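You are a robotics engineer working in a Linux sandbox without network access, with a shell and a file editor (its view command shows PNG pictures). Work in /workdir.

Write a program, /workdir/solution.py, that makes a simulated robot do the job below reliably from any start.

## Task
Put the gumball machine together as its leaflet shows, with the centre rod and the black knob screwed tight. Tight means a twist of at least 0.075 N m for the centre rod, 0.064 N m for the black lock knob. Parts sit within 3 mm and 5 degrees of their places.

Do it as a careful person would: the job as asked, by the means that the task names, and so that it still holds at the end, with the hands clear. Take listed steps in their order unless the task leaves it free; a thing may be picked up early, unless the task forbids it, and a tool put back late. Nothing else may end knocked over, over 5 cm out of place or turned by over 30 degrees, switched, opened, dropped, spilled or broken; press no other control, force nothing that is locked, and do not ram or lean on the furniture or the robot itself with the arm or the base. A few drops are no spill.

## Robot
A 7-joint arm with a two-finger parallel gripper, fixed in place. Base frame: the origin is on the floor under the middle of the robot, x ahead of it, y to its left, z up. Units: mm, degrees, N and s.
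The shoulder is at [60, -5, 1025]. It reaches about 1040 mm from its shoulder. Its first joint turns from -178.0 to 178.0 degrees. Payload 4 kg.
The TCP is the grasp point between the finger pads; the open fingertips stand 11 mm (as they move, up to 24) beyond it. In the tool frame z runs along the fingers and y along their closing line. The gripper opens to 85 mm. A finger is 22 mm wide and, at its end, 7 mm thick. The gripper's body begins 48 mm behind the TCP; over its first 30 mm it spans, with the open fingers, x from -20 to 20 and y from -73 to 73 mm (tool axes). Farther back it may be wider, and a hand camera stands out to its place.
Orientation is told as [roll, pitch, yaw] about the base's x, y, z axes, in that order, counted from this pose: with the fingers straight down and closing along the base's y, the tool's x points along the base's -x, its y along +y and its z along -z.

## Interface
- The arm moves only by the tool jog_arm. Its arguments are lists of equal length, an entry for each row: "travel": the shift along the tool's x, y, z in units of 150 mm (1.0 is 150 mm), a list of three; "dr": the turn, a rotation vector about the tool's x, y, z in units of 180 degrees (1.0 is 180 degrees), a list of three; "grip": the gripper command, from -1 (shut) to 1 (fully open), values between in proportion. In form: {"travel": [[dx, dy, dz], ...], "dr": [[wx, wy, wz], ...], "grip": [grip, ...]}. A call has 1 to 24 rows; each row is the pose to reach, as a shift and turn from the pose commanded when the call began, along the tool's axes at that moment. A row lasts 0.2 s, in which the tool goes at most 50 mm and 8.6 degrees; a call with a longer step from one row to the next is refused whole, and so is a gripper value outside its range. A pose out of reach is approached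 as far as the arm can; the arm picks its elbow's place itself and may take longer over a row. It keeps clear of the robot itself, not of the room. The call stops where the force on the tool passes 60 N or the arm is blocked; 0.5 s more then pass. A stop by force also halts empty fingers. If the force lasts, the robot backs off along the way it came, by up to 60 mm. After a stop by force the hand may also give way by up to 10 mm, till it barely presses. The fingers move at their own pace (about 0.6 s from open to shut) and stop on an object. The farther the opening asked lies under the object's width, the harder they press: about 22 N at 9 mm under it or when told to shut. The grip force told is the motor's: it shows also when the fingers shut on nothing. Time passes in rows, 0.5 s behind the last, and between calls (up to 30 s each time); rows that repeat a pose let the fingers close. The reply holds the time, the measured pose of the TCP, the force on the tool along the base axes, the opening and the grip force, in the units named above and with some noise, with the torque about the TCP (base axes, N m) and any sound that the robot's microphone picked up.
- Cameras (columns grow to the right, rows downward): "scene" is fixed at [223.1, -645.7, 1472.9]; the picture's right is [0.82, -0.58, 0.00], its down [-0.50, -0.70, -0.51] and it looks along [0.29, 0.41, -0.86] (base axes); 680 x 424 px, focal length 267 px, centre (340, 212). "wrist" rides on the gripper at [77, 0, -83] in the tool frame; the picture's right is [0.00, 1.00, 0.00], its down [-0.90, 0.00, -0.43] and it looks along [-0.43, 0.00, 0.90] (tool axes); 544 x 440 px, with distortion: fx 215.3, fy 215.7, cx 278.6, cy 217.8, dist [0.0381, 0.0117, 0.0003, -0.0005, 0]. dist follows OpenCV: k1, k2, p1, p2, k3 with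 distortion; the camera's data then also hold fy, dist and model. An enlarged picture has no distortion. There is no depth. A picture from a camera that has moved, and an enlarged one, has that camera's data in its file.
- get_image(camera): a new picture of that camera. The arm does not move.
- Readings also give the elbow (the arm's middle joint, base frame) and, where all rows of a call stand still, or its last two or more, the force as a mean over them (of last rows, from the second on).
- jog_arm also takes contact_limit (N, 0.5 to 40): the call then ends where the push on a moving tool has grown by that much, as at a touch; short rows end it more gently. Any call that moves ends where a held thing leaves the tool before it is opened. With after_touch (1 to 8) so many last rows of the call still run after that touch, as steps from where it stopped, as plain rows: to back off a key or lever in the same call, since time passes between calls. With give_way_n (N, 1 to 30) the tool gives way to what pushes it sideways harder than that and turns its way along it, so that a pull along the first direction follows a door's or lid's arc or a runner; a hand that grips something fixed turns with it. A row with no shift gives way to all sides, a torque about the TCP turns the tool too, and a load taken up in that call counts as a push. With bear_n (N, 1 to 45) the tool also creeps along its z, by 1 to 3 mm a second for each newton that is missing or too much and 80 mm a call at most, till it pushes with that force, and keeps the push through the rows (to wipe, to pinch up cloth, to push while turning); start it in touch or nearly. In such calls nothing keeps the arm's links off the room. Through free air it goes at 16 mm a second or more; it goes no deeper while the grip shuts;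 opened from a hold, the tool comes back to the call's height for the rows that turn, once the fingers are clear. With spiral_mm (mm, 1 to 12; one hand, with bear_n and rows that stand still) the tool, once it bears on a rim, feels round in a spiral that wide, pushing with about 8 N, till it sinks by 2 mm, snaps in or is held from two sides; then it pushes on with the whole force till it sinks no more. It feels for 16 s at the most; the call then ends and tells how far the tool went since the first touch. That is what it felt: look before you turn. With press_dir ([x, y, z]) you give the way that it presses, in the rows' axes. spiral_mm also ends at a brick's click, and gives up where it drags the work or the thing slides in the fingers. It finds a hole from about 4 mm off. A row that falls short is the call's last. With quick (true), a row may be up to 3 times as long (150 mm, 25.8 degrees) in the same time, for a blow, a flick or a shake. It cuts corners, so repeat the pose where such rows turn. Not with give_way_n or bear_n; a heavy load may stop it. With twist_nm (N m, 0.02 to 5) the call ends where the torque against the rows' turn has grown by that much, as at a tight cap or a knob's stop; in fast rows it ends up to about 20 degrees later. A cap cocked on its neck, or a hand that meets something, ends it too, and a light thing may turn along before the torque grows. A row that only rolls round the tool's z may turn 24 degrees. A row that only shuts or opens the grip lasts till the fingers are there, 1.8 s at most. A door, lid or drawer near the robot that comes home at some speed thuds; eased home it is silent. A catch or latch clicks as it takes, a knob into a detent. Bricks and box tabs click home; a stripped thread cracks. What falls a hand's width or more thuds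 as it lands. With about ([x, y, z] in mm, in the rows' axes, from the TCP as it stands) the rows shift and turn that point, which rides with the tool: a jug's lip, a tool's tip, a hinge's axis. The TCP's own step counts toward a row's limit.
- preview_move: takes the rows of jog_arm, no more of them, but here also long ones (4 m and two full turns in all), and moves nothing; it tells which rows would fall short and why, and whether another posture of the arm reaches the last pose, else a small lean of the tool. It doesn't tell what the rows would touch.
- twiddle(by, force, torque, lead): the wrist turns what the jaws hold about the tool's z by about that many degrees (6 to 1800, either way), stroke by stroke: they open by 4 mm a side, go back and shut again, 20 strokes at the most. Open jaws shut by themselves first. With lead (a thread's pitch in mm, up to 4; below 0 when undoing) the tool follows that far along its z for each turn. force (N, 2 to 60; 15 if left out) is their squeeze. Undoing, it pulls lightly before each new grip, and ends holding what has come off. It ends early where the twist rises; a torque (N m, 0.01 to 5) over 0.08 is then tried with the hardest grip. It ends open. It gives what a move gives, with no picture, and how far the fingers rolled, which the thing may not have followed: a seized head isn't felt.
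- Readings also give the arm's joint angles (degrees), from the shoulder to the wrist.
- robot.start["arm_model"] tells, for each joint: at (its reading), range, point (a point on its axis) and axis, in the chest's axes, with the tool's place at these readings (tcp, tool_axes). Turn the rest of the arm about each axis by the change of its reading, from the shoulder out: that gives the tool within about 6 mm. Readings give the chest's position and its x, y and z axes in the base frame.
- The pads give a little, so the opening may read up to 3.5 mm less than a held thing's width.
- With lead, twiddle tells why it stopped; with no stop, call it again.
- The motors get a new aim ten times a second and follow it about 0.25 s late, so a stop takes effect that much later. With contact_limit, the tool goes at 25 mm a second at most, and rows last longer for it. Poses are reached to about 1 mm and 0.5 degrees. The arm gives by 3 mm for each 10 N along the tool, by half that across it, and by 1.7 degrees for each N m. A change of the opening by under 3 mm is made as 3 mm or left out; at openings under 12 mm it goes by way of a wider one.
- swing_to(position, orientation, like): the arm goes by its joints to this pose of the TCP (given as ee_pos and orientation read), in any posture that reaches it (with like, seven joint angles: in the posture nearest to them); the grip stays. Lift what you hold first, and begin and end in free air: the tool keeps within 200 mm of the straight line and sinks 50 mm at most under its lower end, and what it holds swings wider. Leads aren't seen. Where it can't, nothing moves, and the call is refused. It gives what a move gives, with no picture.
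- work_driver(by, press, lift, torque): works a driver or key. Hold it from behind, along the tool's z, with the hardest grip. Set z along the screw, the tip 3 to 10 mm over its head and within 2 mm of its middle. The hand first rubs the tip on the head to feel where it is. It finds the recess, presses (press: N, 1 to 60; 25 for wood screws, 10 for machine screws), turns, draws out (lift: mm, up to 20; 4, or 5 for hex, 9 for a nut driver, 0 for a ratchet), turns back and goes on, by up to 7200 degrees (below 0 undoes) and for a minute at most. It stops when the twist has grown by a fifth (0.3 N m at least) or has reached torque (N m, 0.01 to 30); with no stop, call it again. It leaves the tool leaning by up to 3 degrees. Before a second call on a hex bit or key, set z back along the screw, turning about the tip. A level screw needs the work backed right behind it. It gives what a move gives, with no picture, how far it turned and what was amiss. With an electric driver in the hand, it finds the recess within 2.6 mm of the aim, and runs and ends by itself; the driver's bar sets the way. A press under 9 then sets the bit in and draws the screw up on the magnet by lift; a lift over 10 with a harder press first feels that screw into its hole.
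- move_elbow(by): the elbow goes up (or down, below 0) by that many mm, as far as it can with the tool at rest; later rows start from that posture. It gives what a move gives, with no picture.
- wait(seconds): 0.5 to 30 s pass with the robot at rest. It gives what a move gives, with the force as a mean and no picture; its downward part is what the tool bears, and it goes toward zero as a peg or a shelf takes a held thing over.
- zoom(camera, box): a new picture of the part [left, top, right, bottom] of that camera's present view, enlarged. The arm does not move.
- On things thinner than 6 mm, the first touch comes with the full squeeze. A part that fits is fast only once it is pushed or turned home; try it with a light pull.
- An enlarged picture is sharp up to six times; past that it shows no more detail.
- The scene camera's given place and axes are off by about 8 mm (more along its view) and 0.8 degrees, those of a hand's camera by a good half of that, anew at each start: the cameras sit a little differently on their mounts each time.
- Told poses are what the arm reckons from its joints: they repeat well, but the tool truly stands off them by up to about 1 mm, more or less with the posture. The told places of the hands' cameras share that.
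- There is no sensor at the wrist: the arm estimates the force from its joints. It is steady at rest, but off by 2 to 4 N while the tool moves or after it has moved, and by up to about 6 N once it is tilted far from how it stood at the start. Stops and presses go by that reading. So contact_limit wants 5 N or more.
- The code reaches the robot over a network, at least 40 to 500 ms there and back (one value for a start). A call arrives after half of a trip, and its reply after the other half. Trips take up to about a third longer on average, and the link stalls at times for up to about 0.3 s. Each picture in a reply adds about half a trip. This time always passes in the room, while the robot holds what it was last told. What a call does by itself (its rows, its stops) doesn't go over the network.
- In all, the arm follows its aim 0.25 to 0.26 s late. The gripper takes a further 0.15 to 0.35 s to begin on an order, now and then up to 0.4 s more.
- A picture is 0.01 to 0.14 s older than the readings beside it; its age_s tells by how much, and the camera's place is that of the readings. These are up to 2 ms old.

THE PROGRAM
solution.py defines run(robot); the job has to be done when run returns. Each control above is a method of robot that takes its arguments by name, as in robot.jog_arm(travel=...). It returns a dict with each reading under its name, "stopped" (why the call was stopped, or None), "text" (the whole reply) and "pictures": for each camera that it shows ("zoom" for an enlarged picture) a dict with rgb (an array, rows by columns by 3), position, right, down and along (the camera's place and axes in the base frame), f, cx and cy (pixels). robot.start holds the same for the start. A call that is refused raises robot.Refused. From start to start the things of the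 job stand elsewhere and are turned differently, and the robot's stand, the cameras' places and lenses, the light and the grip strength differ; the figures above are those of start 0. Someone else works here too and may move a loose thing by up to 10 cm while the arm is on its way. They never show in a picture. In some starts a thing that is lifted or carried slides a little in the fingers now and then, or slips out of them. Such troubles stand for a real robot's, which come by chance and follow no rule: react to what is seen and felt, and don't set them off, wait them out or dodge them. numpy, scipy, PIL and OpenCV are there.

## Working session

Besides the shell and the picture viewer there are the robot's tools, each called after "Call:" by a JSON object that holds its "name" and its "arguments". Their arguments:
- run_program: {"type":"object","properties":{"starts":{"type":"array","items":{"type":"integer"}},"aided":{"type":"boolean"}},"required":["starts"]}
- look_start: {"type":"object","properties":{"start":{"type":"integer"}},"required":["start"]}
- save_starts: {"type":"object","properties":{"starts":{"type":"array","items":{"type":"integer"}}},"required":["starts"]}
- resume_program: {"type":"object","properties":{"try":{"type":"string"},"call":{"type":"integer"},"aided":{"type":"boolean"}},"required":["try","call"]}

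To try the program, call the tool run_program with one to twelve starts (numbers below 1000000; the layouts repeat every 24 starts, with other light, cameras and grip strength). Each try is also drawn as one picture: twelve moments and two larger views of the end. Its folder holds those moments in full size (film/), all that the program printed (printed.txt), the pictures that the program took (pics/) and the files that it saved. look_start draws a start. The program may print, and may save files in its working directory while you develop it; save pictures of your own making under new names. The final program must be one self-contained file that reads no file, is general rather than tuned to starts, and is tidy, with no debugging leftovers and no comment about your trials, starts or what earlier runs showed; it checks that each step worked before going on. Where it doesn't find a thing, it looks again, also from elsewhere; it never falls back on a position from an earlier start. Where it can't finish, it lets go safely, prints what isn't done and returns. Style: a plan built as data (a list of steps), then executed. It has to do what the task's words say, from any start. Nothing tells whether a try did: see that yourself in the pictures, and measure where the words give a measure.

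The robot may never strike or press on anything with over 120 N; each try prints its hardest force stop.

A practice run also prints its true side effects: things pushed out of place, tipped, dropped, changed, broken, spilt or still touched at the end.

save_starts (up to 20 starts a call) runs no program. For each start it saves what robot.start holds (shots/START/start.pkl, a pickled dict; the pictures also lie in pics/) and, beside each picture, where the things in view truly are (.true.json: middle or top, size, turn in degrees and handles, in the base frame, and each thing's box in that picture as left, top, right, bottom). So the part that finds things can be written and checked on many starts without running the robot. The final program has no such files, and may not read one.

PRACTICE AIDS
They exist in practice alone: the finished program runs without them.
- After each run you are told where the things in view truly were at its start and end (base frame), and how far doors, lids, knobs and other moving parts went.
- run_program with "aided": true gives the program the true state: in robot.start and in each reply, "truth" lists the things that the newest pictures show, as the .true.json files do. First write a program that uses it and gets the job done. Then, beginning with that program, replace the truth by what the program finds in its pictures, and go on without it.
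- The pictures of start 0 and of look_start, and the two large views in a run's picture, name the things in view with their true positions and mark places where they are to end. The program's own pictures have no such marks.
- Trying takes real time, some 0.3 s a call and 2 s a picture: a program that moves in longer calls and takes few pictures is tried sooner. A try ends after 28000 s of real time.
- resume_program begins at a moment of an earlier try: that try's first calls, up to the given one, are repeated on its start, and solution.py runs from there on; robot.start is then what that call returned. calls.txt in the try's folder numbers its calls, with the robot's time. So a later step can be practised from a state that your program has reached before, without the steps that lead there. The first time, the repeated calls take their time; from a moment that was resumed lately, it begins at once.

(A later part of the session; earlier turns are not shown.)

Call:
{"name": "run_program", "arguments": {"starts": [20,21,22,23,44,45,46,47,68,69,70,71]}}

```text
start 20: the program ran to its end; ended at 1019 s after 346 calls; force stops 0; side effects: none; picture: runs/048_start20/film.png
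truly, at the start (base frame, mm): red machine body middle [353.0, -489.0, 804.0], turned -136.0 degrees; gumball chute middle [301.0, -375.0, 757.0], turned 134.0 degrees; coin mechanism middle [256.0, -598.0, 767.0], turned -139.0 degrees; red hopper middle [469.0, -270.0, 756.0], turned -113.0 degrees; white dosing wheel middle [230.0, -751.0, 755.0], turned 33.0 degrees; silver brush plate middle [122.0, -643.0, 751.0], turned -45.0 degrees; clear globe middle [582.0, -408.0, 796.0], turned 36.0 degrees; red globe lid middle [309.0, -659.0, 757.0], turned -176.0 degrees; centre rod middle [486.0, -441.0, 812.0], turned -136.0 degrees; black lock knob middle [385.0, -345.0, 753.0], turned -102.0 degrees; grey parts tray middle [516.0, -364.0, 749.0], turned -136.0 degrees
truly, at the end (base frame, mm): red machine body middle [353.0, -489.0, 804.0], turned -136.0 degrees; gumball chute middle [310.0, -446.0, 769.0], turned -136.0 degrees; coin mechanism middle [311.0, -446.0, 810.0], turned -136.0 degrees; red hopper middle [355.0, -490.0, 847.0], turned -129.0 degrees; white dosing wheel middle [355.0, -491.0, 850.0], turned 104.0 degrees; silver brush plate middle [354.0, -491.0, 856.0], turned -136.0 degrees; clear globe middle [354.0, -491.0, 903.0], turned 20.0 degrees; red globe lid middle [355.0, -491.0, 962.0], turned -168.0 degrees; black lock knob middle [355.0, -491.0, 986.0], turned -175.0 degrees; grey parts tray middle [516.0, -364.0, 749.0], turned -136.0 degrees
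truly, parts that move: drawer lock key turns from 0 (shut) to 90 (open) degrees: 0 at the start, 0 to 0 on the way, 0 at the end
The machine is put together.

start 21: the program ran to its end; ended at 1866 s after 630 calls; force stops 0; side effects: none; picture: runs/048_start21/film.png
truly, at the start (base frame, mm): red machine body middle [468.0, -527.0, 804.0], turned -131.0 degrees; gumball chute middle [241.0, -520.0, 761.0], turned -135.0 degrees; coin mechanism middle [352.0, -457.0, 762.0], turned 117.0 degrees; red hopper middle [544.0, -244.0, 756.0], turned -135.0 degrees; white dosing wheel middle [271.0, -719.0, 755.0], turned -135.0 degrees; silver brush plate middle [182.0, -624.0, 751.0], turned -135.0 degrees; clear globe middle [684.0, -365.0, 796.0], turned 130.0 degrees; red globe lid middle [362.0, -648.0, 757.0], turned -105.0 degrees; centre rod middle [549.0, -412.0, 812.0], turned -135.0 degrees; black lock knob middle [422.0, -290.0, 753.0], turned 78.0 degrees; grey parts tray middle [578.0, -334.0, 749.0], turned -135.0 degrees
truly, at the end (base frame, mm): red machine body middle [448.0, -485.0, 804.0], turned -162.0 degrees; gumball chute middle [429.0, -428.0, 769.0], turned -162.0 degrees; coin mechanism middle [429.0, -428.0, 810.0], turned -162.0 degrees; red hopper middle [449.0, -488.0, 847.0], turned -163.0 degrees; white dosing wheel middle [449.0, -488.0, 850.0], turned -161.0 degrees; silver brush plate middle [449.0, -489.0, 856.0], turned -162.0 degrees; clear globe middle [449.0, -488.0, 903.0], turned 104.0 degrees; red globe lid middle [449.0, -488.0, 962.0], turned -102.0 degrees; centre rod middle [449.0, -488.0, 923.0], turned -160.0 degrees; black lock knob middle [449.0, -488.0, 986.0], turned 68.0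 degrees; grey parts tray middle [578.0, -334.0, 749.0], turned -135.0 degrees
Setback: the pictures of the body do not agree.
The machine is put together.

start 22: the program ran to its end; ended at 918 s after 359 calls; force stops 0; side effects: none; picture: runs/048_start22/film.png
truly, at the start (base frame, mm): red machine body middle [220.0, -502.0, 804.0], turned -121.0 degrees; gumball chute middle [64.0, -555.0, 761.0], turned -135.0 degrees; coin mechanism middle [124.0, -615.0, 767.0], turned -135.0 degrees; red hopper middle [356.0, -278.0, 756.0], turned -134.0 degrees; white dosing wheel middle [94.0, -754.0, 755.0], turned -135.0 degrees; silver brush plate middle [-11.0, -645.0, 751.0], turned 50.0 degrees; clear globe middle [470.0, -370.0, 796.0], turned -119.0 degrees; red globe lid middle [197.0, -675.0, 757.0], turned -13.0 degrees; centre rod middle [366.0, -446.0, 812.0], turned -134.0 degrees; black lock knob middle [297.0, -380.0, 753.0], turned -134.0 degrees; grey parts tray middle [392.0, -367.0, 749.0], turned -134.0 degrees; grey parts tray middle [95.0, -682.0, 748.0], turned -135.0 degrees; gumball machine leaflet middle [504.0, -697.0, 873.0], turned -134.0 degrees
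truly, at the end (base frame, mm): red machine body middle [220.0, -502.0, 804.0], turned -122.0 degrees; gumball chute middle [169.0, -471.0, 769.0], turned -122.0 degrees; red hopper middle [222.0, -503.0, 847.0], turned -164.0 degrees; white dosing wheel middle [221.0, -503.0, 850.0], turned -122.0 degrees; silver brush plate middle [221.0, -504.0, 856.0], turned -122.0 degrees; clear globe middle [222.0, -503.0, 903.0], turned -143.0 degrees; red globe lid middle [222.0, -504.0, 962.0], turned -14.0 degrees; black lock knob middle [222.0, -503.0, 986.0], turned -164.0 degrees; grey parts tray middle [392.0, -367.0, 749.0], turned -134.0 degrees
truly, parts that move: drawer lock key turns from 0 (shut) to 90 (open) degrees: 0 at the start, 0 to 0 on the way, 0 at the end
The machine is put together.

start 23: the program ran to its end; ended at 513 s after 217 calls; force stops 0; side effects: none; picture: runs/048_start23/film.png
truly, at the start (base frame, mm): red machine body middle [579.0, 51.0, 804.0], turned -102.0 degrees; gumball chute middle [553.0, -75.0, 761.0], turned -122.0 degrees; coin mechanism middle [737.0, 50.0, 762.0], turned 147.0 degrees; red hopper middle [506.0, 325.0, 756.0], turned -18.0 degrees; white dosing wheel middle [713.0, -228.0, 755.0], turned 6.0 degrees; silver brush plate middle [535.0, -212.0, 751.0], turned -91.0 degrees; clear globe middle [662.0, 305.0, 796.0], turned -90.0 degrees; red globe lid middle [693.0, -99.0, 757.0], turned -91.0 degrees; centre rod middle [635.0, 190.0, 812.0], turned -90.0 degrees; black lock knob middle [591.0, 178.0, 753.0], turned 92.0 degrees; grey parts tray middle [616.0, -166.0, 748.0], turned -91.0 degrees; grey parts tray middle [600.0, 265.0, 749.0], turned -90.0 degrees
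truly, at the end (base frame, mm): red machine body middle [579.0, 51.0, 804.0], turned -102.0 degrees; gumball chute middle [553.0, -75.0, 761.0], turned -122.0 degrees; coin mechanism middle [737.0, 50.0, 762.0], turned 147.0 degrees; red hopper middle [506.0, 325.0, 756.0], turned -18.0 degrees; white dosing wheel middle [713.0, -228.0, 755.0], turned 6.0 degrees; silver brush plate middle [535.0, -212.0, 751.0], turned -91.0 degrees; clear globe middle [662.0, 305.0, 796.0], turned -90.0 degrees; red globe lid middle [693.0, -99.0, 757.0], turned -91.0 degrees; centre rod middle [635.0, 190.0, 812.0], turned -90.0 degrees; black lock knob middle [591.0, 178.0, 753.0], turned 92.0 degrees; grey parts tray middle [616.0, -166.0, 748.0], turned -91.0 degrees
Setback: it found no way there; nothing moved.
Setback: it found no way there; nothing moved.
Setback: it found no way there; nothing moved.
Setback: it found no way there; nothing moved.
Setback: it found no way there; nothing moved.
Setback: it found no way there; nothing moved.
Setback: it found no way there; nothing moved.
Setback: it found no way there; nothing moved.
Setback: it found no way there; nothing moved.
Setback: it found no way there; nothing moved.
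Setback: it found no way there; nothing moved.
Setback: it found no way there; nothing moved.
Not done: measure the body; find the parts; make room around the body; fit the chute; fit the coin mechanism; fit the hopper; fit the dosing wheel; fit the brush plate; fit the centre rod; fit the globe; fit the lid; fit the knob.

start 44: the program ran to its end; ended at 854 s after 345 calls; force stops 0; side effects: none; picture: runs/048_start44/film.png
truly, at the start (base frame, mm): red machine body middle [353.0, -489.0, 804.0], turned -136.0 degrees; gumball chute middle [301.0, -375.0, 757.0], turned 134.0 degrees; coin mechanism middle [256.0, -598.0, 767.0], turned -139.0 degrees; red hopper middle [469.0, -270.0, 756.0], turned -113.0 degrees; white dosing wheel middle [230.0, -751.0, 755.0], turned 33.0 degrees; silver brush plate middle [122.0, -643.0, 751.0], turned -45.0 degrees; clear globe middle [582.0, -408.0, 796.0], turned 36.0 degrees; red globe lid middle [309.0, -659.0, 757.0], turned -176.0 degrees; centre rod middle [486.0, -441.0, 812.0], turned -136.0 degrees; black lock knob middle [385.0, -345.0, 753.0], turned -102.0 degrees; grey parts tray middle [222.0, -663.0, 748.0], turned -139.0 degrees; grey parts tray middle [516.0, -364.0, 749.0], turned -136.0 degrees
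truly, at the end (base frame, mm): red machine body middle [353.0, -489.0, 804.0], turned -136.0 degrees; gumball chute middle [311.0, -445.0, 769.0], turned -136.0 degrees; coin mechanism middle [311.0, -446.0, 810.0], turned -136.0 degrees; red hopper middle [356.0, -491.0, 847.0], turned -129.0 degrees; white dosing wheel middle [355.0, -491.0, 850.0], turned 104.0 degrees; silver brush plate middle [356.0, -492.0, 856.0], turned -136.0 degrees; clear globe middle [356.0, -491.0, 903.0], turned 21.0 degrees; red globe lid middle [355.0, -491.0, 962.0], turned -161.0 degrees; black lock knob middle [355.0, -491.0, 986.0], turned -180.0 degrees; grey parts tray middle [516.0, -364.0, 749.0], turned -136.0 degrees
The machine is put together.

start 45: the program ran to its end; ended at 2489 s after 1138 calls; force stops 0; side effects: none; picture: runs/048_start45/film.png
truly, at the start (base frame, mm): red machine body middle [468.0, -527.0, 804.0], turned -131.0 degrees; gumball chute middle [241.0, -520.0, 761.0], turned -135.0 degrees; coin mechanism middle [352.0, -457.0, 762.0], turned 117.0 degrees; red hopper middle [544.0, -244.0, 756.0], turned -135.0 degrees; white dosing wheel middle [271.0, -719.0, 755.0], turned -135.0 degrees; silver brush plate middle [182.0, -624.0, 751.0], turned -135.0 degrees; clear globe middle [684.0, -365.0, 796.0], turned 130.0 degrees; red globe lid middle [362.0, -648.0, 757.0], turned -105.0 degrees; centre rod middle [549.0, -412.0, 812.0], turned -135.0 degrees; black lock knob middle [422.0, -290.0, 753.0], turned 78.0 degrees; grey parts tray middle [578.0, -334.0, 749.0], turned -135.0 degrees; orange t-shirt middle [816.0, -190.0, 766.0], its own corners (two of the hem, then the upper outer ends) [[833.0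, -183.0, 741.0], [768.0, -166.0, 741.0], [727.0, -156.0, 745.0], [914.0, -195.0, 741.0]], the middle of its top edge [734.0, -109.0, 741.0], 24% lying open
truly, at the end (base frame, mm): red machine body middle [468.0, -493.0, 804.0], turned -139.0 degrees; gumball chute middle [428.0, -449.0, 769.0], turned -139.0 degrees; coin mechanism middle [428.0, -449.0, 810.0], turned -139.0 degrees; red hopper middle [471.0, -495.0, 847.0], turned -155.0 degrees; white dosing wheel middle [471.0, -496.0, 850.0], turned -139.0 degrees; silver brush plate middle [470.0, -495.0, 856.0], turned -140.0 degrees; clear globe middle [470.0, -495.0, 903.0], turned 111.0 degrees; red globe lid middle [470.0, -496.0, 962.0], turned -94.0 degrees; centre rod middle [470.0, -496.0, 923.0], turned 176.0 degrees; black lock knob middle [423.0, -291.0, 753.0], turned 81.0 degrees; grey parts tray middle [580.0, -334.0, 749.0], turned -135.0 degrees
Setback: the pictures of the body do not agree.
Setback: the arm stopped on its way (stopped in row 7: the held thing left the tool; the commanded pose is now the measured one).
Setback: the machine was not seen where it was.
Setback: the arm stopped on its way (stopped in row 5: the held thing left the tool; the commanded pose is now the measured one).
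Setback: the arm stopped on its way (stopped in row 4: the held thing left the tool; the commanded pose is now the measured one).
Setback: the fingers did not get hold of the knob.
Setback: the knob was not found.
Setback: the knob was not found.
Setback: the knob was not found.
Not done: fit the knob.

start 46: the program ran to its end; ended at 956 s after 358 calls; force stops 0; side effects: none; picture: runs/048_start46/film.png
truly, at the start (base frame, mm): red machine body middle [220.0, -502.0, 804.0], turned -122.0 degrees; gumball chute middle [64.0, -555.0, 761.0], turned -135.0 degrees; coin mechanism middle [124.0, -615.0, 767.0], turned -135.0 degrees; red hopper middle [356.0, -278.0, 756.0], turned -134.0 degrees; white dosing wheel middle [94.0, -754.0, 755.0], turned -135.0 degrees; silver brush plate middle [-11.0, -645.0, 751.0], turned 50.0 degrees; clear globe middle [470.0, -370.0, 796.0], turned -119.0 degrees; red globe lid middle [197.0, -675.0, 757.0], turned -13.0 degrees; centre rod middle [366.0, -446.0, 812.0], turned -134.0 degrees; black lock knob middle [297.0, -380.0, 753.0], turned -134.0 degrees; grey parts tray middle [392.0, -367.0, 749.0], turned -134.0 degrees
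truly, at the end (base frame, mm): red machine body middle [219.0, -502.0, 804.0], turned -122.0 degrees; gumball chute middle [168.0, -471.0, 769.0], turned -122.0 degrees; coin mechanism middle [169.0, -470.0, 810.0], turned -122.0 degrees; red hopper middle [222.0, -503.0, 847.0], turned -165.0 degrees; white dosing wheel middle [222.0, -504.0, 850.0], turned -122.0 degrees; silver brush plate middle [221.0, -503.0, 856.0], turned -122.0 degrees; clear globe middle [222.0, -503.0, 903.0], turned -149.0 degrees; red globe lid middle [222.0, -504.0, 962.0], turned -10.0 degrees; black lock knob middle [222.0, -503.0, 986.0], turned -149.0 degrees; grey parts tray middle [392.0, -367.0, 749.0], turned -134.0 degrees
truly, parts that move: drawer lock key turns from 0 (shut) to 90 (open) degrees: 0 at the start, 0 to 0 on the way, 0 at the end
The machine is put together.

start 47: the program ran to its end; ended at 1174 s after 492 calls; force stops 0; side effects: none; picture: runs/048_start47/film.png
truly, at the start (base frame, mm): red machine body middle [579.0, 51.0, 804.0], turned -102.0 degrees; gumball chute middle [553.0, -75.0, 761.0], turned -122.0 degrees; coin mechanism middle [737.0, 50.0, 762.0], turned 147.0 degrees; red hopper middle [506.0, 325.0, 756.0], turned -18.0 degrees; white dosing wheel middle [713.0, -228.0, 755.0], turned 6.0 degrees; silver brush plate middle [535.0, -212.0, 751.0], turned -91.0 degrees; clear globe middle [662.0, 305.0, 796.0], turned -90.0 degrees; red globe lid middle [693.0, -99.0, 757.0], turned -91.0 degrees; centre rod middle [635.0, 190.0, 812.0], turned -90.0 degrees; black lock knob middle [591.0, 178.0, 753.0], turned 92.0 degrees; grey parts tray middle [616.0, -166.0, 748.0], turned -91.0 degrees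; grey parts tray middle [600.0, 265.0, 749.0], turned -90.0 degrees
truly, at the end (base frame, mm): red machine body middle [574.0, 14.0, 804.0], turned -51.0 degrees; gumball chute middle [528.0, -24.0, 769.0], turned -51.0 degrees; coin mechanism middle [528.0, -24.0, 810.0], turned -51.0 degrees; red hopper middle [576.0, 15.0, 847.0], turned -69.0 degrees; white dosing wheel middle [576.0, 15.0, 850.0], turned 69.0 degrees; silver brush plate middle [576.0, 15.0, 856.0], turned -51.0 degrees; clear globe middle [577.0, 15.0, 903.0], turned -126.0 degrees; red globe lid middle [577.0, 16.0, 962.0], turned -69.0 degrees; centre rod middle [576.0, 16.0, 923.0], turned -111.0 degrees; black lock knob middle [576.0, 16.0, 986.0], turned 12.0 degrees
truly, parts that move: drawer lock key turns from 0 (shut) to 90 (open) degrees: 0 at the start, 0 to 0 on the way, 0 at the end; minus key slides from 0 (shut) to 3 (open) mm: -0 at the start, -0 to -0 on the way, -0 at the end; void key slides from 0 (shut) to 3 (open) mm: -0 at the start, -0 to -0 on the way, -0 at the end; escape key slides from 0 (shut) to 3 (open) mm: -0 at the start, -0 to -0 on the way, -0 at the end; refund key slides from 0 (shut) to 3 (open) mm: -0 at the start, -0 to -0 on the way, -0 at the end
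Setback: the chute is not where it was.
Setback: the fingers did not get hold of the chute.
Setback: the machine was not seen where it was.
The machine is put together.

start 68: the program ran to its end; ended at 1004 s after 356 calls; force stops 0; side effects: none; picture: runs/048_start68/film.png
truly, at the start (base frame, mm): red machine body middle [353.0, -489.0, 804.0], turned -136.0 degrees; gumball chute middle [301.0, -375.0, 757.0], turned 134.0 degrees; coin mechanism middle [256.0, -598.0, 767.0], turned -139.0 degrees; red hopper middle [469.0, -270.0, 756.0], turned -113.0 degrees; white dosing wheel middle [230.0, -751.0, 755.0], turned 33.0 degrees; silver brush plate middle [122.0, -643.0, 751.0], turned -45.0 degrees; clear globe middle [582.0, -408.0, 796.0], turned 36.0 degrees; red globe lid middle [309.0, -659.0, 757.0], turned -176.0 degrees; centre rod middle [486.0, -441.0, 812.0], turned -136.0 degrees; black lock knob middle [385.0, -345.0, 753.0], turned -102.0 degrees; grey parts tray middle [516.0, -364.0, 749.0], turned -136.0 degrees
truly, at the end (base frame, mm): red machine body middle [353.0, -489.0, 804.0], turned -136.0 degrees; gumball chute middle [310.0, -446.0, 769.0], turned -136.0 degrees; coin mechanism middle [311.0, -446.0, 810.0], turned -136.0 degrees; red hopper middle [355.0, -490.0, 847.0], turned -131.0 degrees; white dosing wheel middle [354.0, -491.0, 850.0], turned 105.0 degrees; silver brush plate middle [355.0, -491.0, 856.0], turned -136.0 degrees; clear globe middle [354.0, -490.0, 903.0], turned 20.0 degrees; red globe lid middle [355.0, -491.0, 962.0], turned -162.0 degrees; centre rod middle [355.0, -491.0, 923.0], turned -155.0 degrees; black lock knob middle [355.0, -491.0, 986.0], turned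 -173.0 degrees; grey parts tray middle [516.0, -363.0, 749.0], turned -136.0 degrees
The machine is put together.

start 69: the program ran to its end; ended at 3434 s after 1277 calls; force stops 0; side effects: none; picture: runs/048_start69/film.png
truly, at the start (base frame, mm): red machine body middle [468.0, -527.0, 804.0], turned -131.0 degrees; gumball chute middle [241.0, -520.0, 761.0], turned -135.0 degrees; coin mechanism middle [352.0, -457.0, 762.0], turned 117.0 degrees; red hopper middle [544.0, -244.0, 756.0], turned -135.0 degrees; white dosing wheel middle [271.0, -719.0, 755.0], turned -135.0 degrees; silver brush plate middle [182.0, -624.0, 751.0], turned -135.0 degrees; clear globe middle [684.0, -365.0, 796.0], turned 130.0 degrees; red globe lid middle [362.0, -648.0, 757.0], turned -105.0 degrees; centre rod middle [549.0, -412.0, 812.0], turned -135.0 degrees; black lock knob middle [422.0, -290.0, 753.0], turned 78.0 degrees; grey parts tray middle [578.0, -334.0, 749.0], turned -135.0 degrees
truly, at the end (base frame, mm): red machine body middle [458.0, -485.0, 804.0], turned -132.0 degrees; gumball chute middle [412.0, -446.0, 769.0], turned -132.0 degrees; coin mechanism middle [413.0, -446.0, 810.0], turned -132.0 degrees; red hopper middle [459.0, -487.0, 847.0], turned -165.0 degrees; white dosing wheel middle [459.0, -487.0, 850.0], turned -132.0 degrees; silver brush plate middle [458.0, -487.0, 856.0], turned -132.0 degrees; clear globe middle [458.0, -488.0, 903.0], turned 102.0 degrees; red globe lid middle [459.0, -487.0, 962.0], turned -102.0 degrees; centre rod middle [460.0, -487.0, 923.0], turned 16.0 degrees; black lock knob middle [422.0, -290.0, 753.0], turned 81.0 degrees; grey parts tray middle [579.0, -333.0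, 749.0], turned -135.0 degrees
Setback: the fingers did not get hold of the knob.
Setback: the knob was not found.
Setback: the knob was not found.
Setback: the knob was not found.
Not done: fit the knob.

start 70: the program ran to its end; ended at 958 s after 357 calls; force stops 0; side effects: none; picture: runs/048_start70/film.png
truly, at the start (base frame, mm): red machine body middle [220.0, -502.0, 804.0], turned -122.0 degrees; gumball chute middle [64.0, -555.0, 761.0], turned -135.0 degrees; coin mechanism middle [124.0, -615.0, 767.0], turned -135.0 degrees; red hopper middle [356.0, -278.0, 756.0], turned -134.0 degrees; white dosing wheel middle [94.0, -754.0, 755.0], turned -135.0 degrees; silver brush plate middle [-11.0, -645.0, 751.0], turned 50.0 degrees; clear globe middle [470.0, -370.0, 796.0], turned -119.0 degrees; red globe lid middle [197.0, -675.0, 757.0], turned -13.0 degrees; centre rod middle [366.0, -446.0, 812.0], turned -134.0 degrees; black lock knob middle [297.0, -380.0, 753.0], turned -134.0 degrees; drawer lock key middle [-452.0, -555.0, 828.0], turned to 0.0 degrees (shut 0.0, open 90.0); grey parts tray middle [95.0, -682.0, 748.0], turned -135.0 degrees
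truly, at the end (base frame, mm): red machine body middle [220.0, -502.0, 804.0], turned -122.0 degrees; gumball chute middle [169.0, -471.0, 769.0], turned -122.0 degrees; coin mechanism middle [168.0, -471.0, 810.0], turned -122.0 degrees; red hopper middle [222.0, -503.0, 847.0], turned -163.0 degrees; white dosing wheel middle [222.0, -504.0, 850.0], turned -122.0 degrees; silver brush plate middle [222.0, -504.0, 856.0], turned -122.0 degrees; clear globe middle [222.0, -504.0, 903.0], turned -148.0 degrees; red globe lid middle [222.0, -504.0, 962.0], turned -15.0 degrees; black lock knob middle [222.0, -503.0, 986.0], turned -150.0 degrees; grey parts tray middle [392.0, -367.0, 749.0], turned -134.0 degrees
truly, parts that move: drawer lock key turns from 0 (shut) to 90 (open) degrees: 0 at the start, 0 to 0 on the way, 0 at the end
The machine is put together.

start 71: the program ran to its end; ended at 1165 s after 449 calls; force stops 0; side effects: none; picture: runs/048_start71/film.png
truly, at the start (base frame, mm): red machine body middle [579.0, 51.0, 804.0], turned -102.0 degrees; gumball chute middle [553.0, -76.0, 761.0], turned -122.0 degrees; coin mechanism middle [737.0, 50.0, 762.0], turned 147.0 degrees; red hopper middle [506.0, 325.0, 756.0], turned -18.0 degrees; white dosing wheel middle [713.0, -228.0, 755.0], turned 6.0 degrees; silver brush plate middle [535.0, -212.0, 751.0], turned -91.0 degrees; clear globe middle [662.0, 305.0, 796.0], turned -90.0 degrees; red globe lid middle [692.0, -100.0, 757.0], turned -91.0 degrees; centre rod middle [635.0, 190.0, 812.0], turned -90.0 degrees; black lock knob middle [591.0, 178.0, 753.0], turned 92.0 degrees; grey parts tray middle [616.0, -166.0, 748.0], turned -91.0 degrees
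truly, at the end (base frame, mm): red machine body middle [508.0, 55.0, 804.0], turned -135.0 degrees; gumball chute middle [465.0, 97.0, 769.0], turned -135.0 degrees; coin mechanism middle [466.0, 97.0, 810.0], turned -135.0 degrees; red hopper middle [510.0, 54.0, 847.0], turned -62.0 degrees; white dosing wheel middle [510.0, 54.0, 850.0], turned -15.0 degrees; silver brush plate middle [510.0, 53.0, 856.0], turned -134.0 degrees; clear globe middle [510.0, 54.0, 903.0], turned -120.0 degrees; red globe lid middle [510.0, 53.0, 962.0], turned -73.0 degrees; centre rod middle [510.0, 53.0, 923.0], turned -105.0 degrees; black lock knob middle [510.0, 53.0, 986.0], turned 15.0 degrees; grey parts tray middle [600.0, 265.0, 749.0], turned -90.0 degrees
Setback: the pictures of the body do not agree.
The machine is put together.
```

```bash
cd /workdir; head -12 runs/048_start23/calls.txt; tail -5 runs/048_start23/calls.txt; ls runs/048_start23 runs/048_start23/pics | head -30; for s in 21 45 69; do wc -l runs/048_start$s/calls.txt; awk '{print $NF}' runs/048_start$s/calls.txt | grep -n -E "twiddle|swing" | tr '\n' ' ' | cut -c1-400; echo; done; cat dev/sheet.py; grep -c . runs/048_start47/calls.txt; head -5 runs/048_start47/calls.txt;  head -5 runs/048_start71/calls.txt
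```

```text
1 0.1 s get_image
2 13.5 s swing_to
3 15.8 s jog_arm
4 16.0 s zoom
5 19.9 s swing_to
6 22.2 s jog_arm
7 22.3 s zoom
8 23.6 s get_image
9 27.0 s swing_to
10 29.2 s jog_arm
11 29.3 s zoom
12 33.3 s swing_to
201 499.0 s zoom
202 507.3 s swing_to
203 509.1 s jog_arm
204 509.2 s zoom
205 512.5 s jog_arm
runs/048_start23:
calls.txt
film
film.png
pics
printed.txt
solution.py

runs/048_start23/pics:
000_scene.json
000_scene.png
000_wrist.json
000_wrist.png
001_scene.json
001_scene.png
005_zoom.json
005_zoom.png
009_zoom.json
009_zoom.png
010_scene.json
010_scene.png
014_zoom.json
014_zoom.png
018_zoom.json
018_zoom.png
022_zoom.json
022_zoom.png
024_scene.json
024_scene.png
028_zoom.json
630 runs/048_start21/calls.txt
2:swing_to 524:twiddle 525:twiddle 526:twiddle 625:twiddle 626:twiddle 627:twiddle 

1138 runs/048_start45/calls.txt
2:swing_to 471:twiddle 472:twiddle 473:twiddle 

1277 runs/048_start69/calls.txt
2:swing_to 671:twiddle 672:twiddle 673:twiddle 

import pickle,sys,cv2,numpy as np
def sheet(shots,idx,out,cols=3,scale=1):
    ims=[]
    for i in idx:
        im=shots[i]['rgb'].copy(); cv2.putText(im,f"{i} {shots[i].get('tag','')}",(4,16),0,.55,(255,255,0),2); ims.append(im)
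    save(ims,out,cols,scale)
def save(ims,out,cols=3,scale=1):
    h=max(i.shape[0] for i in ims); w=max(i.shape[1] for i in ims)
    M=np.zeros((h*((len(ims)+cols-1)//cols),w*cols,3),np.uint8)
    for k,im in enumerate(ims): M[k//cols*h:k//cols*h+im.shape[0],k%cols*w:k%cols*w+im.shape[1]]=im
    if scale!=1: M=cv2.resize(M,None,fx=scale,fy=scale,interpolation=cv2.INTER_AREA if scale<1 else cv2.INTER_CUBIC)
    cv2.imwrite(out,M[...,::-1])
if __name__=='__main__':
    S=pickle.load(open(sys.argv[1],'rb')); sheet(S,eval(sys.argv[2]),sys.argv[3],int(sys.argv[4]) if len(sys.argv)>4 else 3,float(sys.argv[5]) if len(sys.argv)>5 else 1)
492
1 0.1 s get_image
2 8.1 s swing_to
3 9.6 s jog_arm
4 9.7 s zoom
5 12.7 s jog_arm
1 0.2 s get_image
2 9.5 s swing_to
3 11.1 s jog_arm
4 11.3 s zoom
5 14.5 s jog_arm
```

View /workdir/runs/048_start23/film.png

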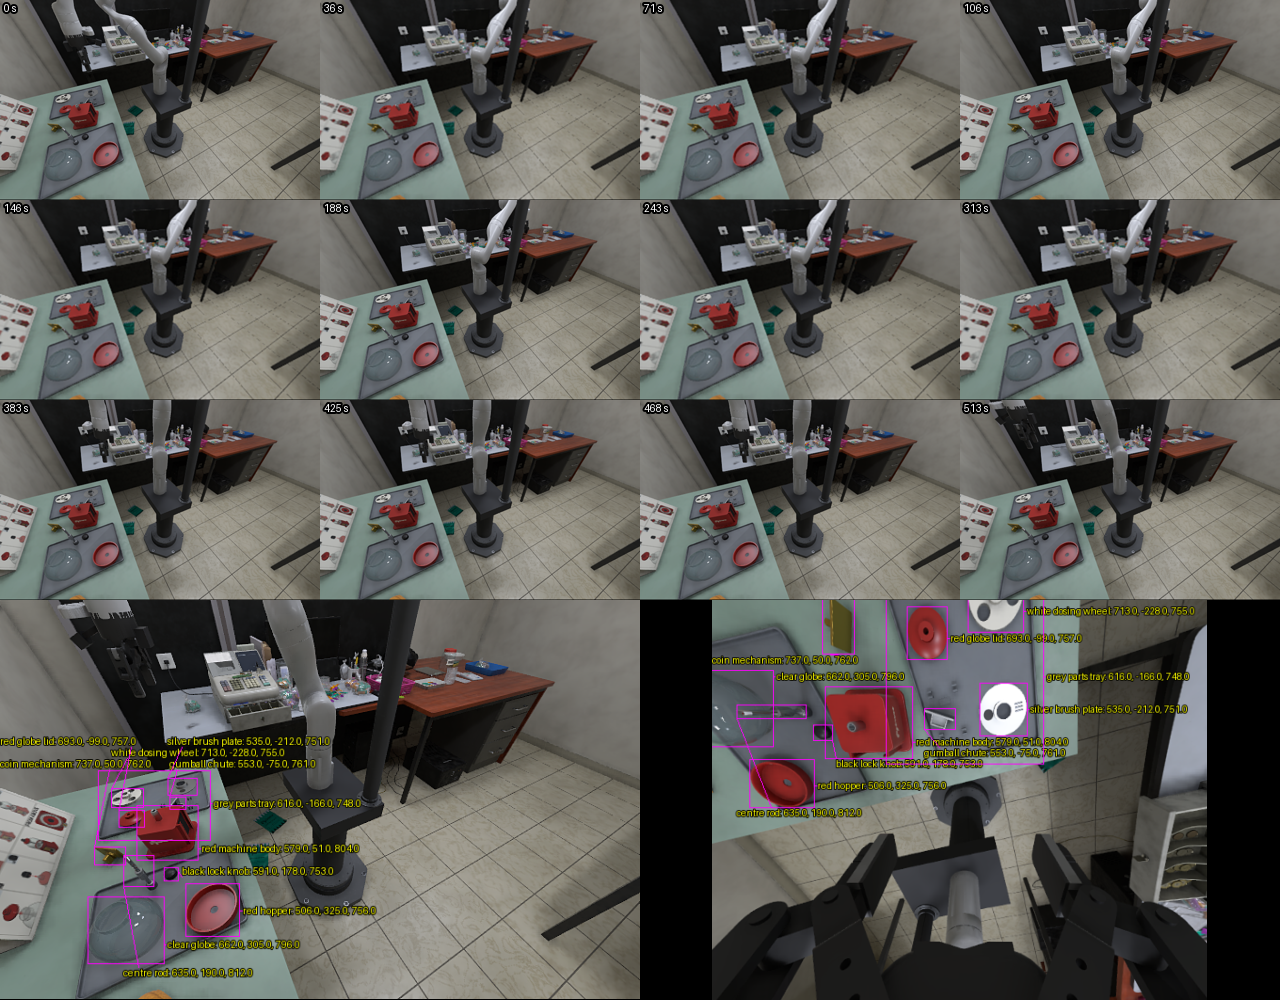

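```bash
cd /workdir; wc -l src/*.py; cat src/h_looking.py
```

```text
   124 src/a_frames.py
   342 src/b_models.py
   363 src/c_vision.py
   181 src/d_arm.py
   197 src/e_room.py
   141 src/f_grasps.py
   267 src/g_plans.py
   269 src/h_looking.py
   203 src/i_handling.py
   218 src/j_assembly.py
  2305 total
# --------------------------------------------------------------------------------- looking

@dataclass(eq=False)
class Load(Thing):
    """A part in the fingers; its pose is in the hand's frame."""
    name: str
    grasp: Grasp
    doubts: int = 0         # how often in a row the camera has not made it out


class Looker:
    """Takes the hand about the room and keeps track of where things are."""

    def __init__(self, robot):
        self.arm = Arm(robot)
        self.room = Room()
        self.load = None

    def movers(self):
        hand = Thing(hand_shape(round(self.arm.opening)), np.eye(4))
        return [hand, self.load] if self.load else [hand]

    def travel(self, *goals, room=0):
        """Goes to the first of some poses that has room and can be reached without touching anything."""
        if length(place_of(goals[0] - self.arm.pose)) > 50:
            self.straighten()
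        self.go_to(goals, room)

    def go_to(self, goals, room=0):
        for goal in goals:
            if reachable(goal) and self.room.clearance(self.movers(), goal, 16) > room:
                route = self.room.route(self.arm.pose, goal, self.movers())
                if route:
                    return self.arm.move(*route, stride=25 if self.load else 40)
        raise Setback("no free way was found")

    def straighten(self, anyway=False):
        """Brings the arm back to its elbow-up posture; a wrist that has folded over is swung back, high up."""
        arm = self.arm
        if anyway or arm.folded_over():
            say("STRAIGHTEN", arm.joints)  # DEV
            self.go_to([drawn_in(raised(arm.pose, self.room.table + height - arm.pose[2, 3])) for height in (400, 340)])
            arm.swing(home(bearing(place_of(arm.pose) - SHOULDER)))
        arm.raise_elbow()

    def get_clear(self, room=6):
        """Brings the hand up until it has room, and its joints off their ends; tells whether nothing held it back."""
        arm = self.arm
        for _ in range(12):
            if all(self.room.clearance(self.movers(), pose, room) >= room for pose in (arm.pose, *arm.unwinding())):
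                break
            if arm.feel(drawn_in(raised(arm.pose, 15)), 5, limit=12):
                return False
        arm.unwind()
        if abs(arm.joints[4]) > 165:
            self.straighten(anyway=True)
        return True

    def held(self):
        return self.load and Thing(self.load.shape, self.arm.pose @ self.load.pose)

    def view(self, point, width):
        view = self.arm.view(point, width)
        view.load = self.held()
        return view

    def look(self, point, width, distance, aside=0, tilt=8, slant=0):
        """Takes the camera over a point, or as near as there is room for, and pictures its surroundings."""
        facing = bearing(point - SHOULDER) + aside
        self.travel(*(self.arm.vantage(point, distance + farther, facing + spin, tilt, slant)
                      for farther in (0, 15, 30, 60, 100, 150, 200) for spin in (0, 40, -40)), room=10)
        return self.view(point, width)

    def look_twice(self, thing, width, aside=0):
        """Pictures a thing from the left and from the right, the nearer side first."""
        side = np.sign(np.cross(thing.middle - SHOULDER, place_of(self.arm.pose) - thing.middle)[2]) or 1
        return [self.look(thing.middle, width, 200, aside, 15, slant) for slant in (22 * side, -22 * side)]

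    def body_guesses(self):
        """Where the body was last seen, where the scene camera seems to show it, and other places in its view."""
        if "body" in self.room.things:
            yield place_of(self.room.things["body"].pose)
        rest = shift(Z * self.room.table)
        for _ in range(2):
            picture = self.arm.robot.get_image(camera="scene")["pictures"]["scene"]
            scene = View(picture, camera_pose(picture))
            yield from (place_of(pose) for _, pose in scan(SHAPES["body"], rest, scene, count=2))
        for place in scene.onto_level(scene.size * [(0.5, 0.5), (0.35, 0.5), (0.65, 0.5), (0.5, 0.3)], rest[2, 3]):
            if 350 < reach_to(place) < 900:
                yield place

    def find_body(self):
        shape = SHAPES["body"]
        for place in self.body_guesses():
            if "body" not in self.room.things:
                self.arm.swing(home(bearing(place - SHOULDER)))
            view = self.look(place + Z * 94, 330, 300)
            fits = [fit(shape, pose, [view], (10, 10, 30, 0, 0, 6)) for _, pose in scan(shape, shift(place), view)]
            found = max(fits, key=lambda found: found.support, default=Fit(shift(place)))
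            log("body", "body", found, found.pose, view)  # DEV
            if found.support > shape.faint:
                self.room.things["body"] = Thing(shape, found.pose)
                return
        raise Setback("the body was not found")

    def calibrate(self):
        """Measures the body, the table's height and the camera's place on the hand together."""
        body, arm = self.room.things["body"], self.arm
        views = [self.look(apply(body.pose, Z * 100), 150, distance, aside, tilt) for distance, aside, tilt in
                 ((200, 0, 0), (200, -95, 0), (210, -55, 35), (230, 0, 30), (210, 55, 35), (200, 95, 0))]
        poses = [fit(body.shape, body.pose, [view], (12, 12, 12, 0, 0, 4), give=(12, 12, 12, 1, 1, 4)).pose
                 for view in views]
        front = max((0, 90, 180, 270), key=lambda yaw: sum(judge(body.shape, pose @ turn(Z * yaw), [view]).support
                                                           for pose, view in zip(poses, views)))
        poses = [pose @ turn(Z * front) for pose in poses]
        poses[0] = standing(place_of(poses[0]), yaw_of(poses[0]))
        mount = arm.mount
        for _ in range(2):
            mount, pose, error = calibrate(body.shape, poses, views, mount)
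            fits = [fit(body.shape, pose, [view], (1.5, 1.5, 1.5, 0, 0, 1)) for view in views]
            poses = [found.pose for found in fits]
        say("calibrated", error, np.array([found.support * 100 for found in fits]))  # DEV
        if error > 1.2 or min(found.support for found in fits) < 0.3:
            raise Setback("the pictures of the body do not agree")
        arm.mount, body.pose, self.room.table = mount, pose, pose[2, 3]

    def find_furnishings(self):
        centre = place_of(self.room.things["body"].pose)
        outward = toward(bearing(centre - SHOULDER))
        for aside in (0, 40, -40):
            missing = [name for name in FURNISHINGS if name not in self.room.things]
            views = [self.look(centre + outward * out, 2000, 420, aside, tilt)
                     for out, tilt in ((60, 28), (-60, 12)) if missing]
            for name in missing:
                self.room.locate(name, views)

    def overviews(self):
        """Sets of views that cover the trays and what lies between them, and then more of the table."""
        trays = self.room.trays()
        if len(trays) == 2:
            along = trays[0].pose[:3, 1]
            spots = [tray.middle + along * step for tray in trays for step in (-75, 75)]
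            spots += [np.mean(spots, 0) + along * step for step in (-130, 130)]
            yield [self.look(spot, 320, 330) for spot in sorted(spots, key=lambda spot: bearing(spot - SHOULDER))]
        outward = bearing(self.room.things["body"].middle - SHOULDER)
        floor = np.array([*SHOULDER[:2], self.room.table])
        for angle in (0, -20, 20, -40, 40):
            yield [self.look(floor + toward(outward + angle) * out, 320, 330, 25, 15) for out in (420, 590, 760)]

    def survey(self, names):
        """Searches the table for parts until all are found."""
        room = self.room
        for round_, views in enumerate(self.overviews()):
            names = [name for name in names if not room.locate(name, views)]
            if round_ == 0:
                room.map_ground(views)
                for name in set(TRAYS) & set(room.things):
                    room.things[name].pose = room.refit(name, room.things[name].pose, views, 2).pose
            if not names:
                return
        raise Missing(f"not found: {', '.join(names)}")

    def sight(self, name, views, spread):
        """Measures a part anew; tells whether it is still there, which a single view need not show as clearly."""
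        thing = self.room.things[name]
        found = self.room.refit(name, thing.pose, views, spread)
        log("sight", name, found, thing.pose, *views, blinds=self.room.blinds(name))  # DEV
        if found.support < thing.shape.faint * (1 if len(views) > 1 else 0.8):
            self.room.lose(name)
            return False
        thing.pose = found.pose
        return True

    def likely_places(self, name):
        """Where to look for a lost part: on the machine, around its last place, and wherever it seems to stand."""
        def standing_in(views):
            return [room.things.pop(name).middle * (1, 1, 0) + Z * room.table] if room.locate(name, views) else []

        def around(distance, step):
            places = [near + toward(angle) * distance for angle in range(0, 360, step)]
            return [place for place in places if 330 < reach_to(place) < 900]

        room = self.room
        near = room.lost[name] * (1, 1, 0) + Z * room.table
        seat = place_of(room.seat(step_for(name)))
        if length((seat - near)[:2]) < 70:
            yield seat
        yield from standing_in([self.look(near, 380, 340, 0, 12, slant) for slant in (15, -15)])
        yield near
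        yield from around(130, 60)
        for views in self.overviews():
            yield from standing_in(views)
        yield from around(250, 30)

    def search_at(self, name, place):
        """Looks closely for a part at a place, and again where it seems to be; gives its fit, if there is one."""
        shape, level, earlier = SHAPES[name], place[2], []
        for _ in range(3):
            views = [self.look(place, 165 + shape.radius, 195 + shape.radius, 0, 12, slant) for slant in (0, 25, -25)]
            found = self.room.fit_fallen(name, views, level, [each.pose for each in earlier])
            log("fallen", name, found or Fit(shift(place), 0, 0, 0), shift(place - shape.centre), *views, blinds=self.room.blinds(name))  # DEV
            if not found or found.support < shape.faint:
                return []
            middle = apply(found.pose, shape.centre)
            step = length((middle - place)[:2])
            if earlier and step < 8:
                found.support = (found.support + earlier[0].support) / 2
            if step < 45:
                break
            place, earlier = middle, [found]
        if lean_of(found.pose) < 3.5:
            found.pose = standing(middle, yaw_of(found.pose)) @ shift(-shape.centre)
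        return [found] if found.seen > 0.5 else []

    def find(self, name):
        """Makes sure where a part is, and how it lies; a doubtful find counts only when all places are searched."""
        part, fits = self.room.things.get(name), []
        if part and self.sight(name, self.look_twice(part, part.shape.radius + 120), 6):
            return
        for place in self.likely_places(name):
            try:
                fits += self.search_at(name, place)
            except Setback:
                self.get_clear()
            if fits and fits[-1].support > SHAPES[name].sure:
                break
        if not fits:
            raise Missing(f"the {name} was not found")
        self.room.things[name] = Thing(SHAPES[name], max(fits, key=lambda found: found.support).pose)
        say("SHOW found", name, self.room.things[name].middle, "lean", lean_of(self.room.things[name].pose))  # DEV

    def measure_machine(self):
        """Measures the machine from three sides; tells whether it is near its known place."""
        room = self.room
        shape, known = machine_shape(len(room.machine) - 1), room.things["body"].pose
        blinds = room.blinds(*room.machine)
        views = [self.look(apply(known, shape.centre), 2 * shape.radius, shape.high[2] / 2 + 190, aside, tilt)
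                 for aside, tilt in ((-60, 28), (0, 15), (60, 28))]
        pose = best_turned(shape, known, views, 4, blinds)
        fits = [fit(shape, pose @ turn(Z * yaw), views, (5, 5, 0, 0, 0, 4), blinds) for yaw in range(0, 360, 90)]
        found = max(fits, key=lambda found: found.support)
        say("fronts", np.array([each.support * 100 for each in fits]))  # DEV
        log("machine", len(room.machine) - 1, found, known, *views, blinds=blinds)  # DEV
        if found.support > shape.faint:
            room.move_machine(found.pose)
        return found.support > shape.faint

    def find_machine(self):
        """Searches around its known place for the machine."""
        room = self.room
        shape = machine_shape(len(room.machine) - 1)
        for distance, aside in ((240, 0), (320, 40), (320, -40)):
            known = room.things["body"].pose
            view = self.look(apply(known, Z * shape.high[2]), distance + 100, distance, aside)
            found = max((fit(shape, pose, [view], (6, 6, 0, 0, 0, 6))
                         for _, pose in scan(shape, known, view, room.others(*room.machine, *TRAYS))),
                        key=lambda found: found.support)
            log("seek", len(room.machine) - 1, found, known, view)  # DEV
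            if found.support > 0.8 * shape.faint:
                room.move_machine(found.pose)
                if self.measure_machine():
                    return
        raise Setback("the machine was not found")

    def check_machine(self):
        if not self.measure_machine():
            self.find_machine()
```

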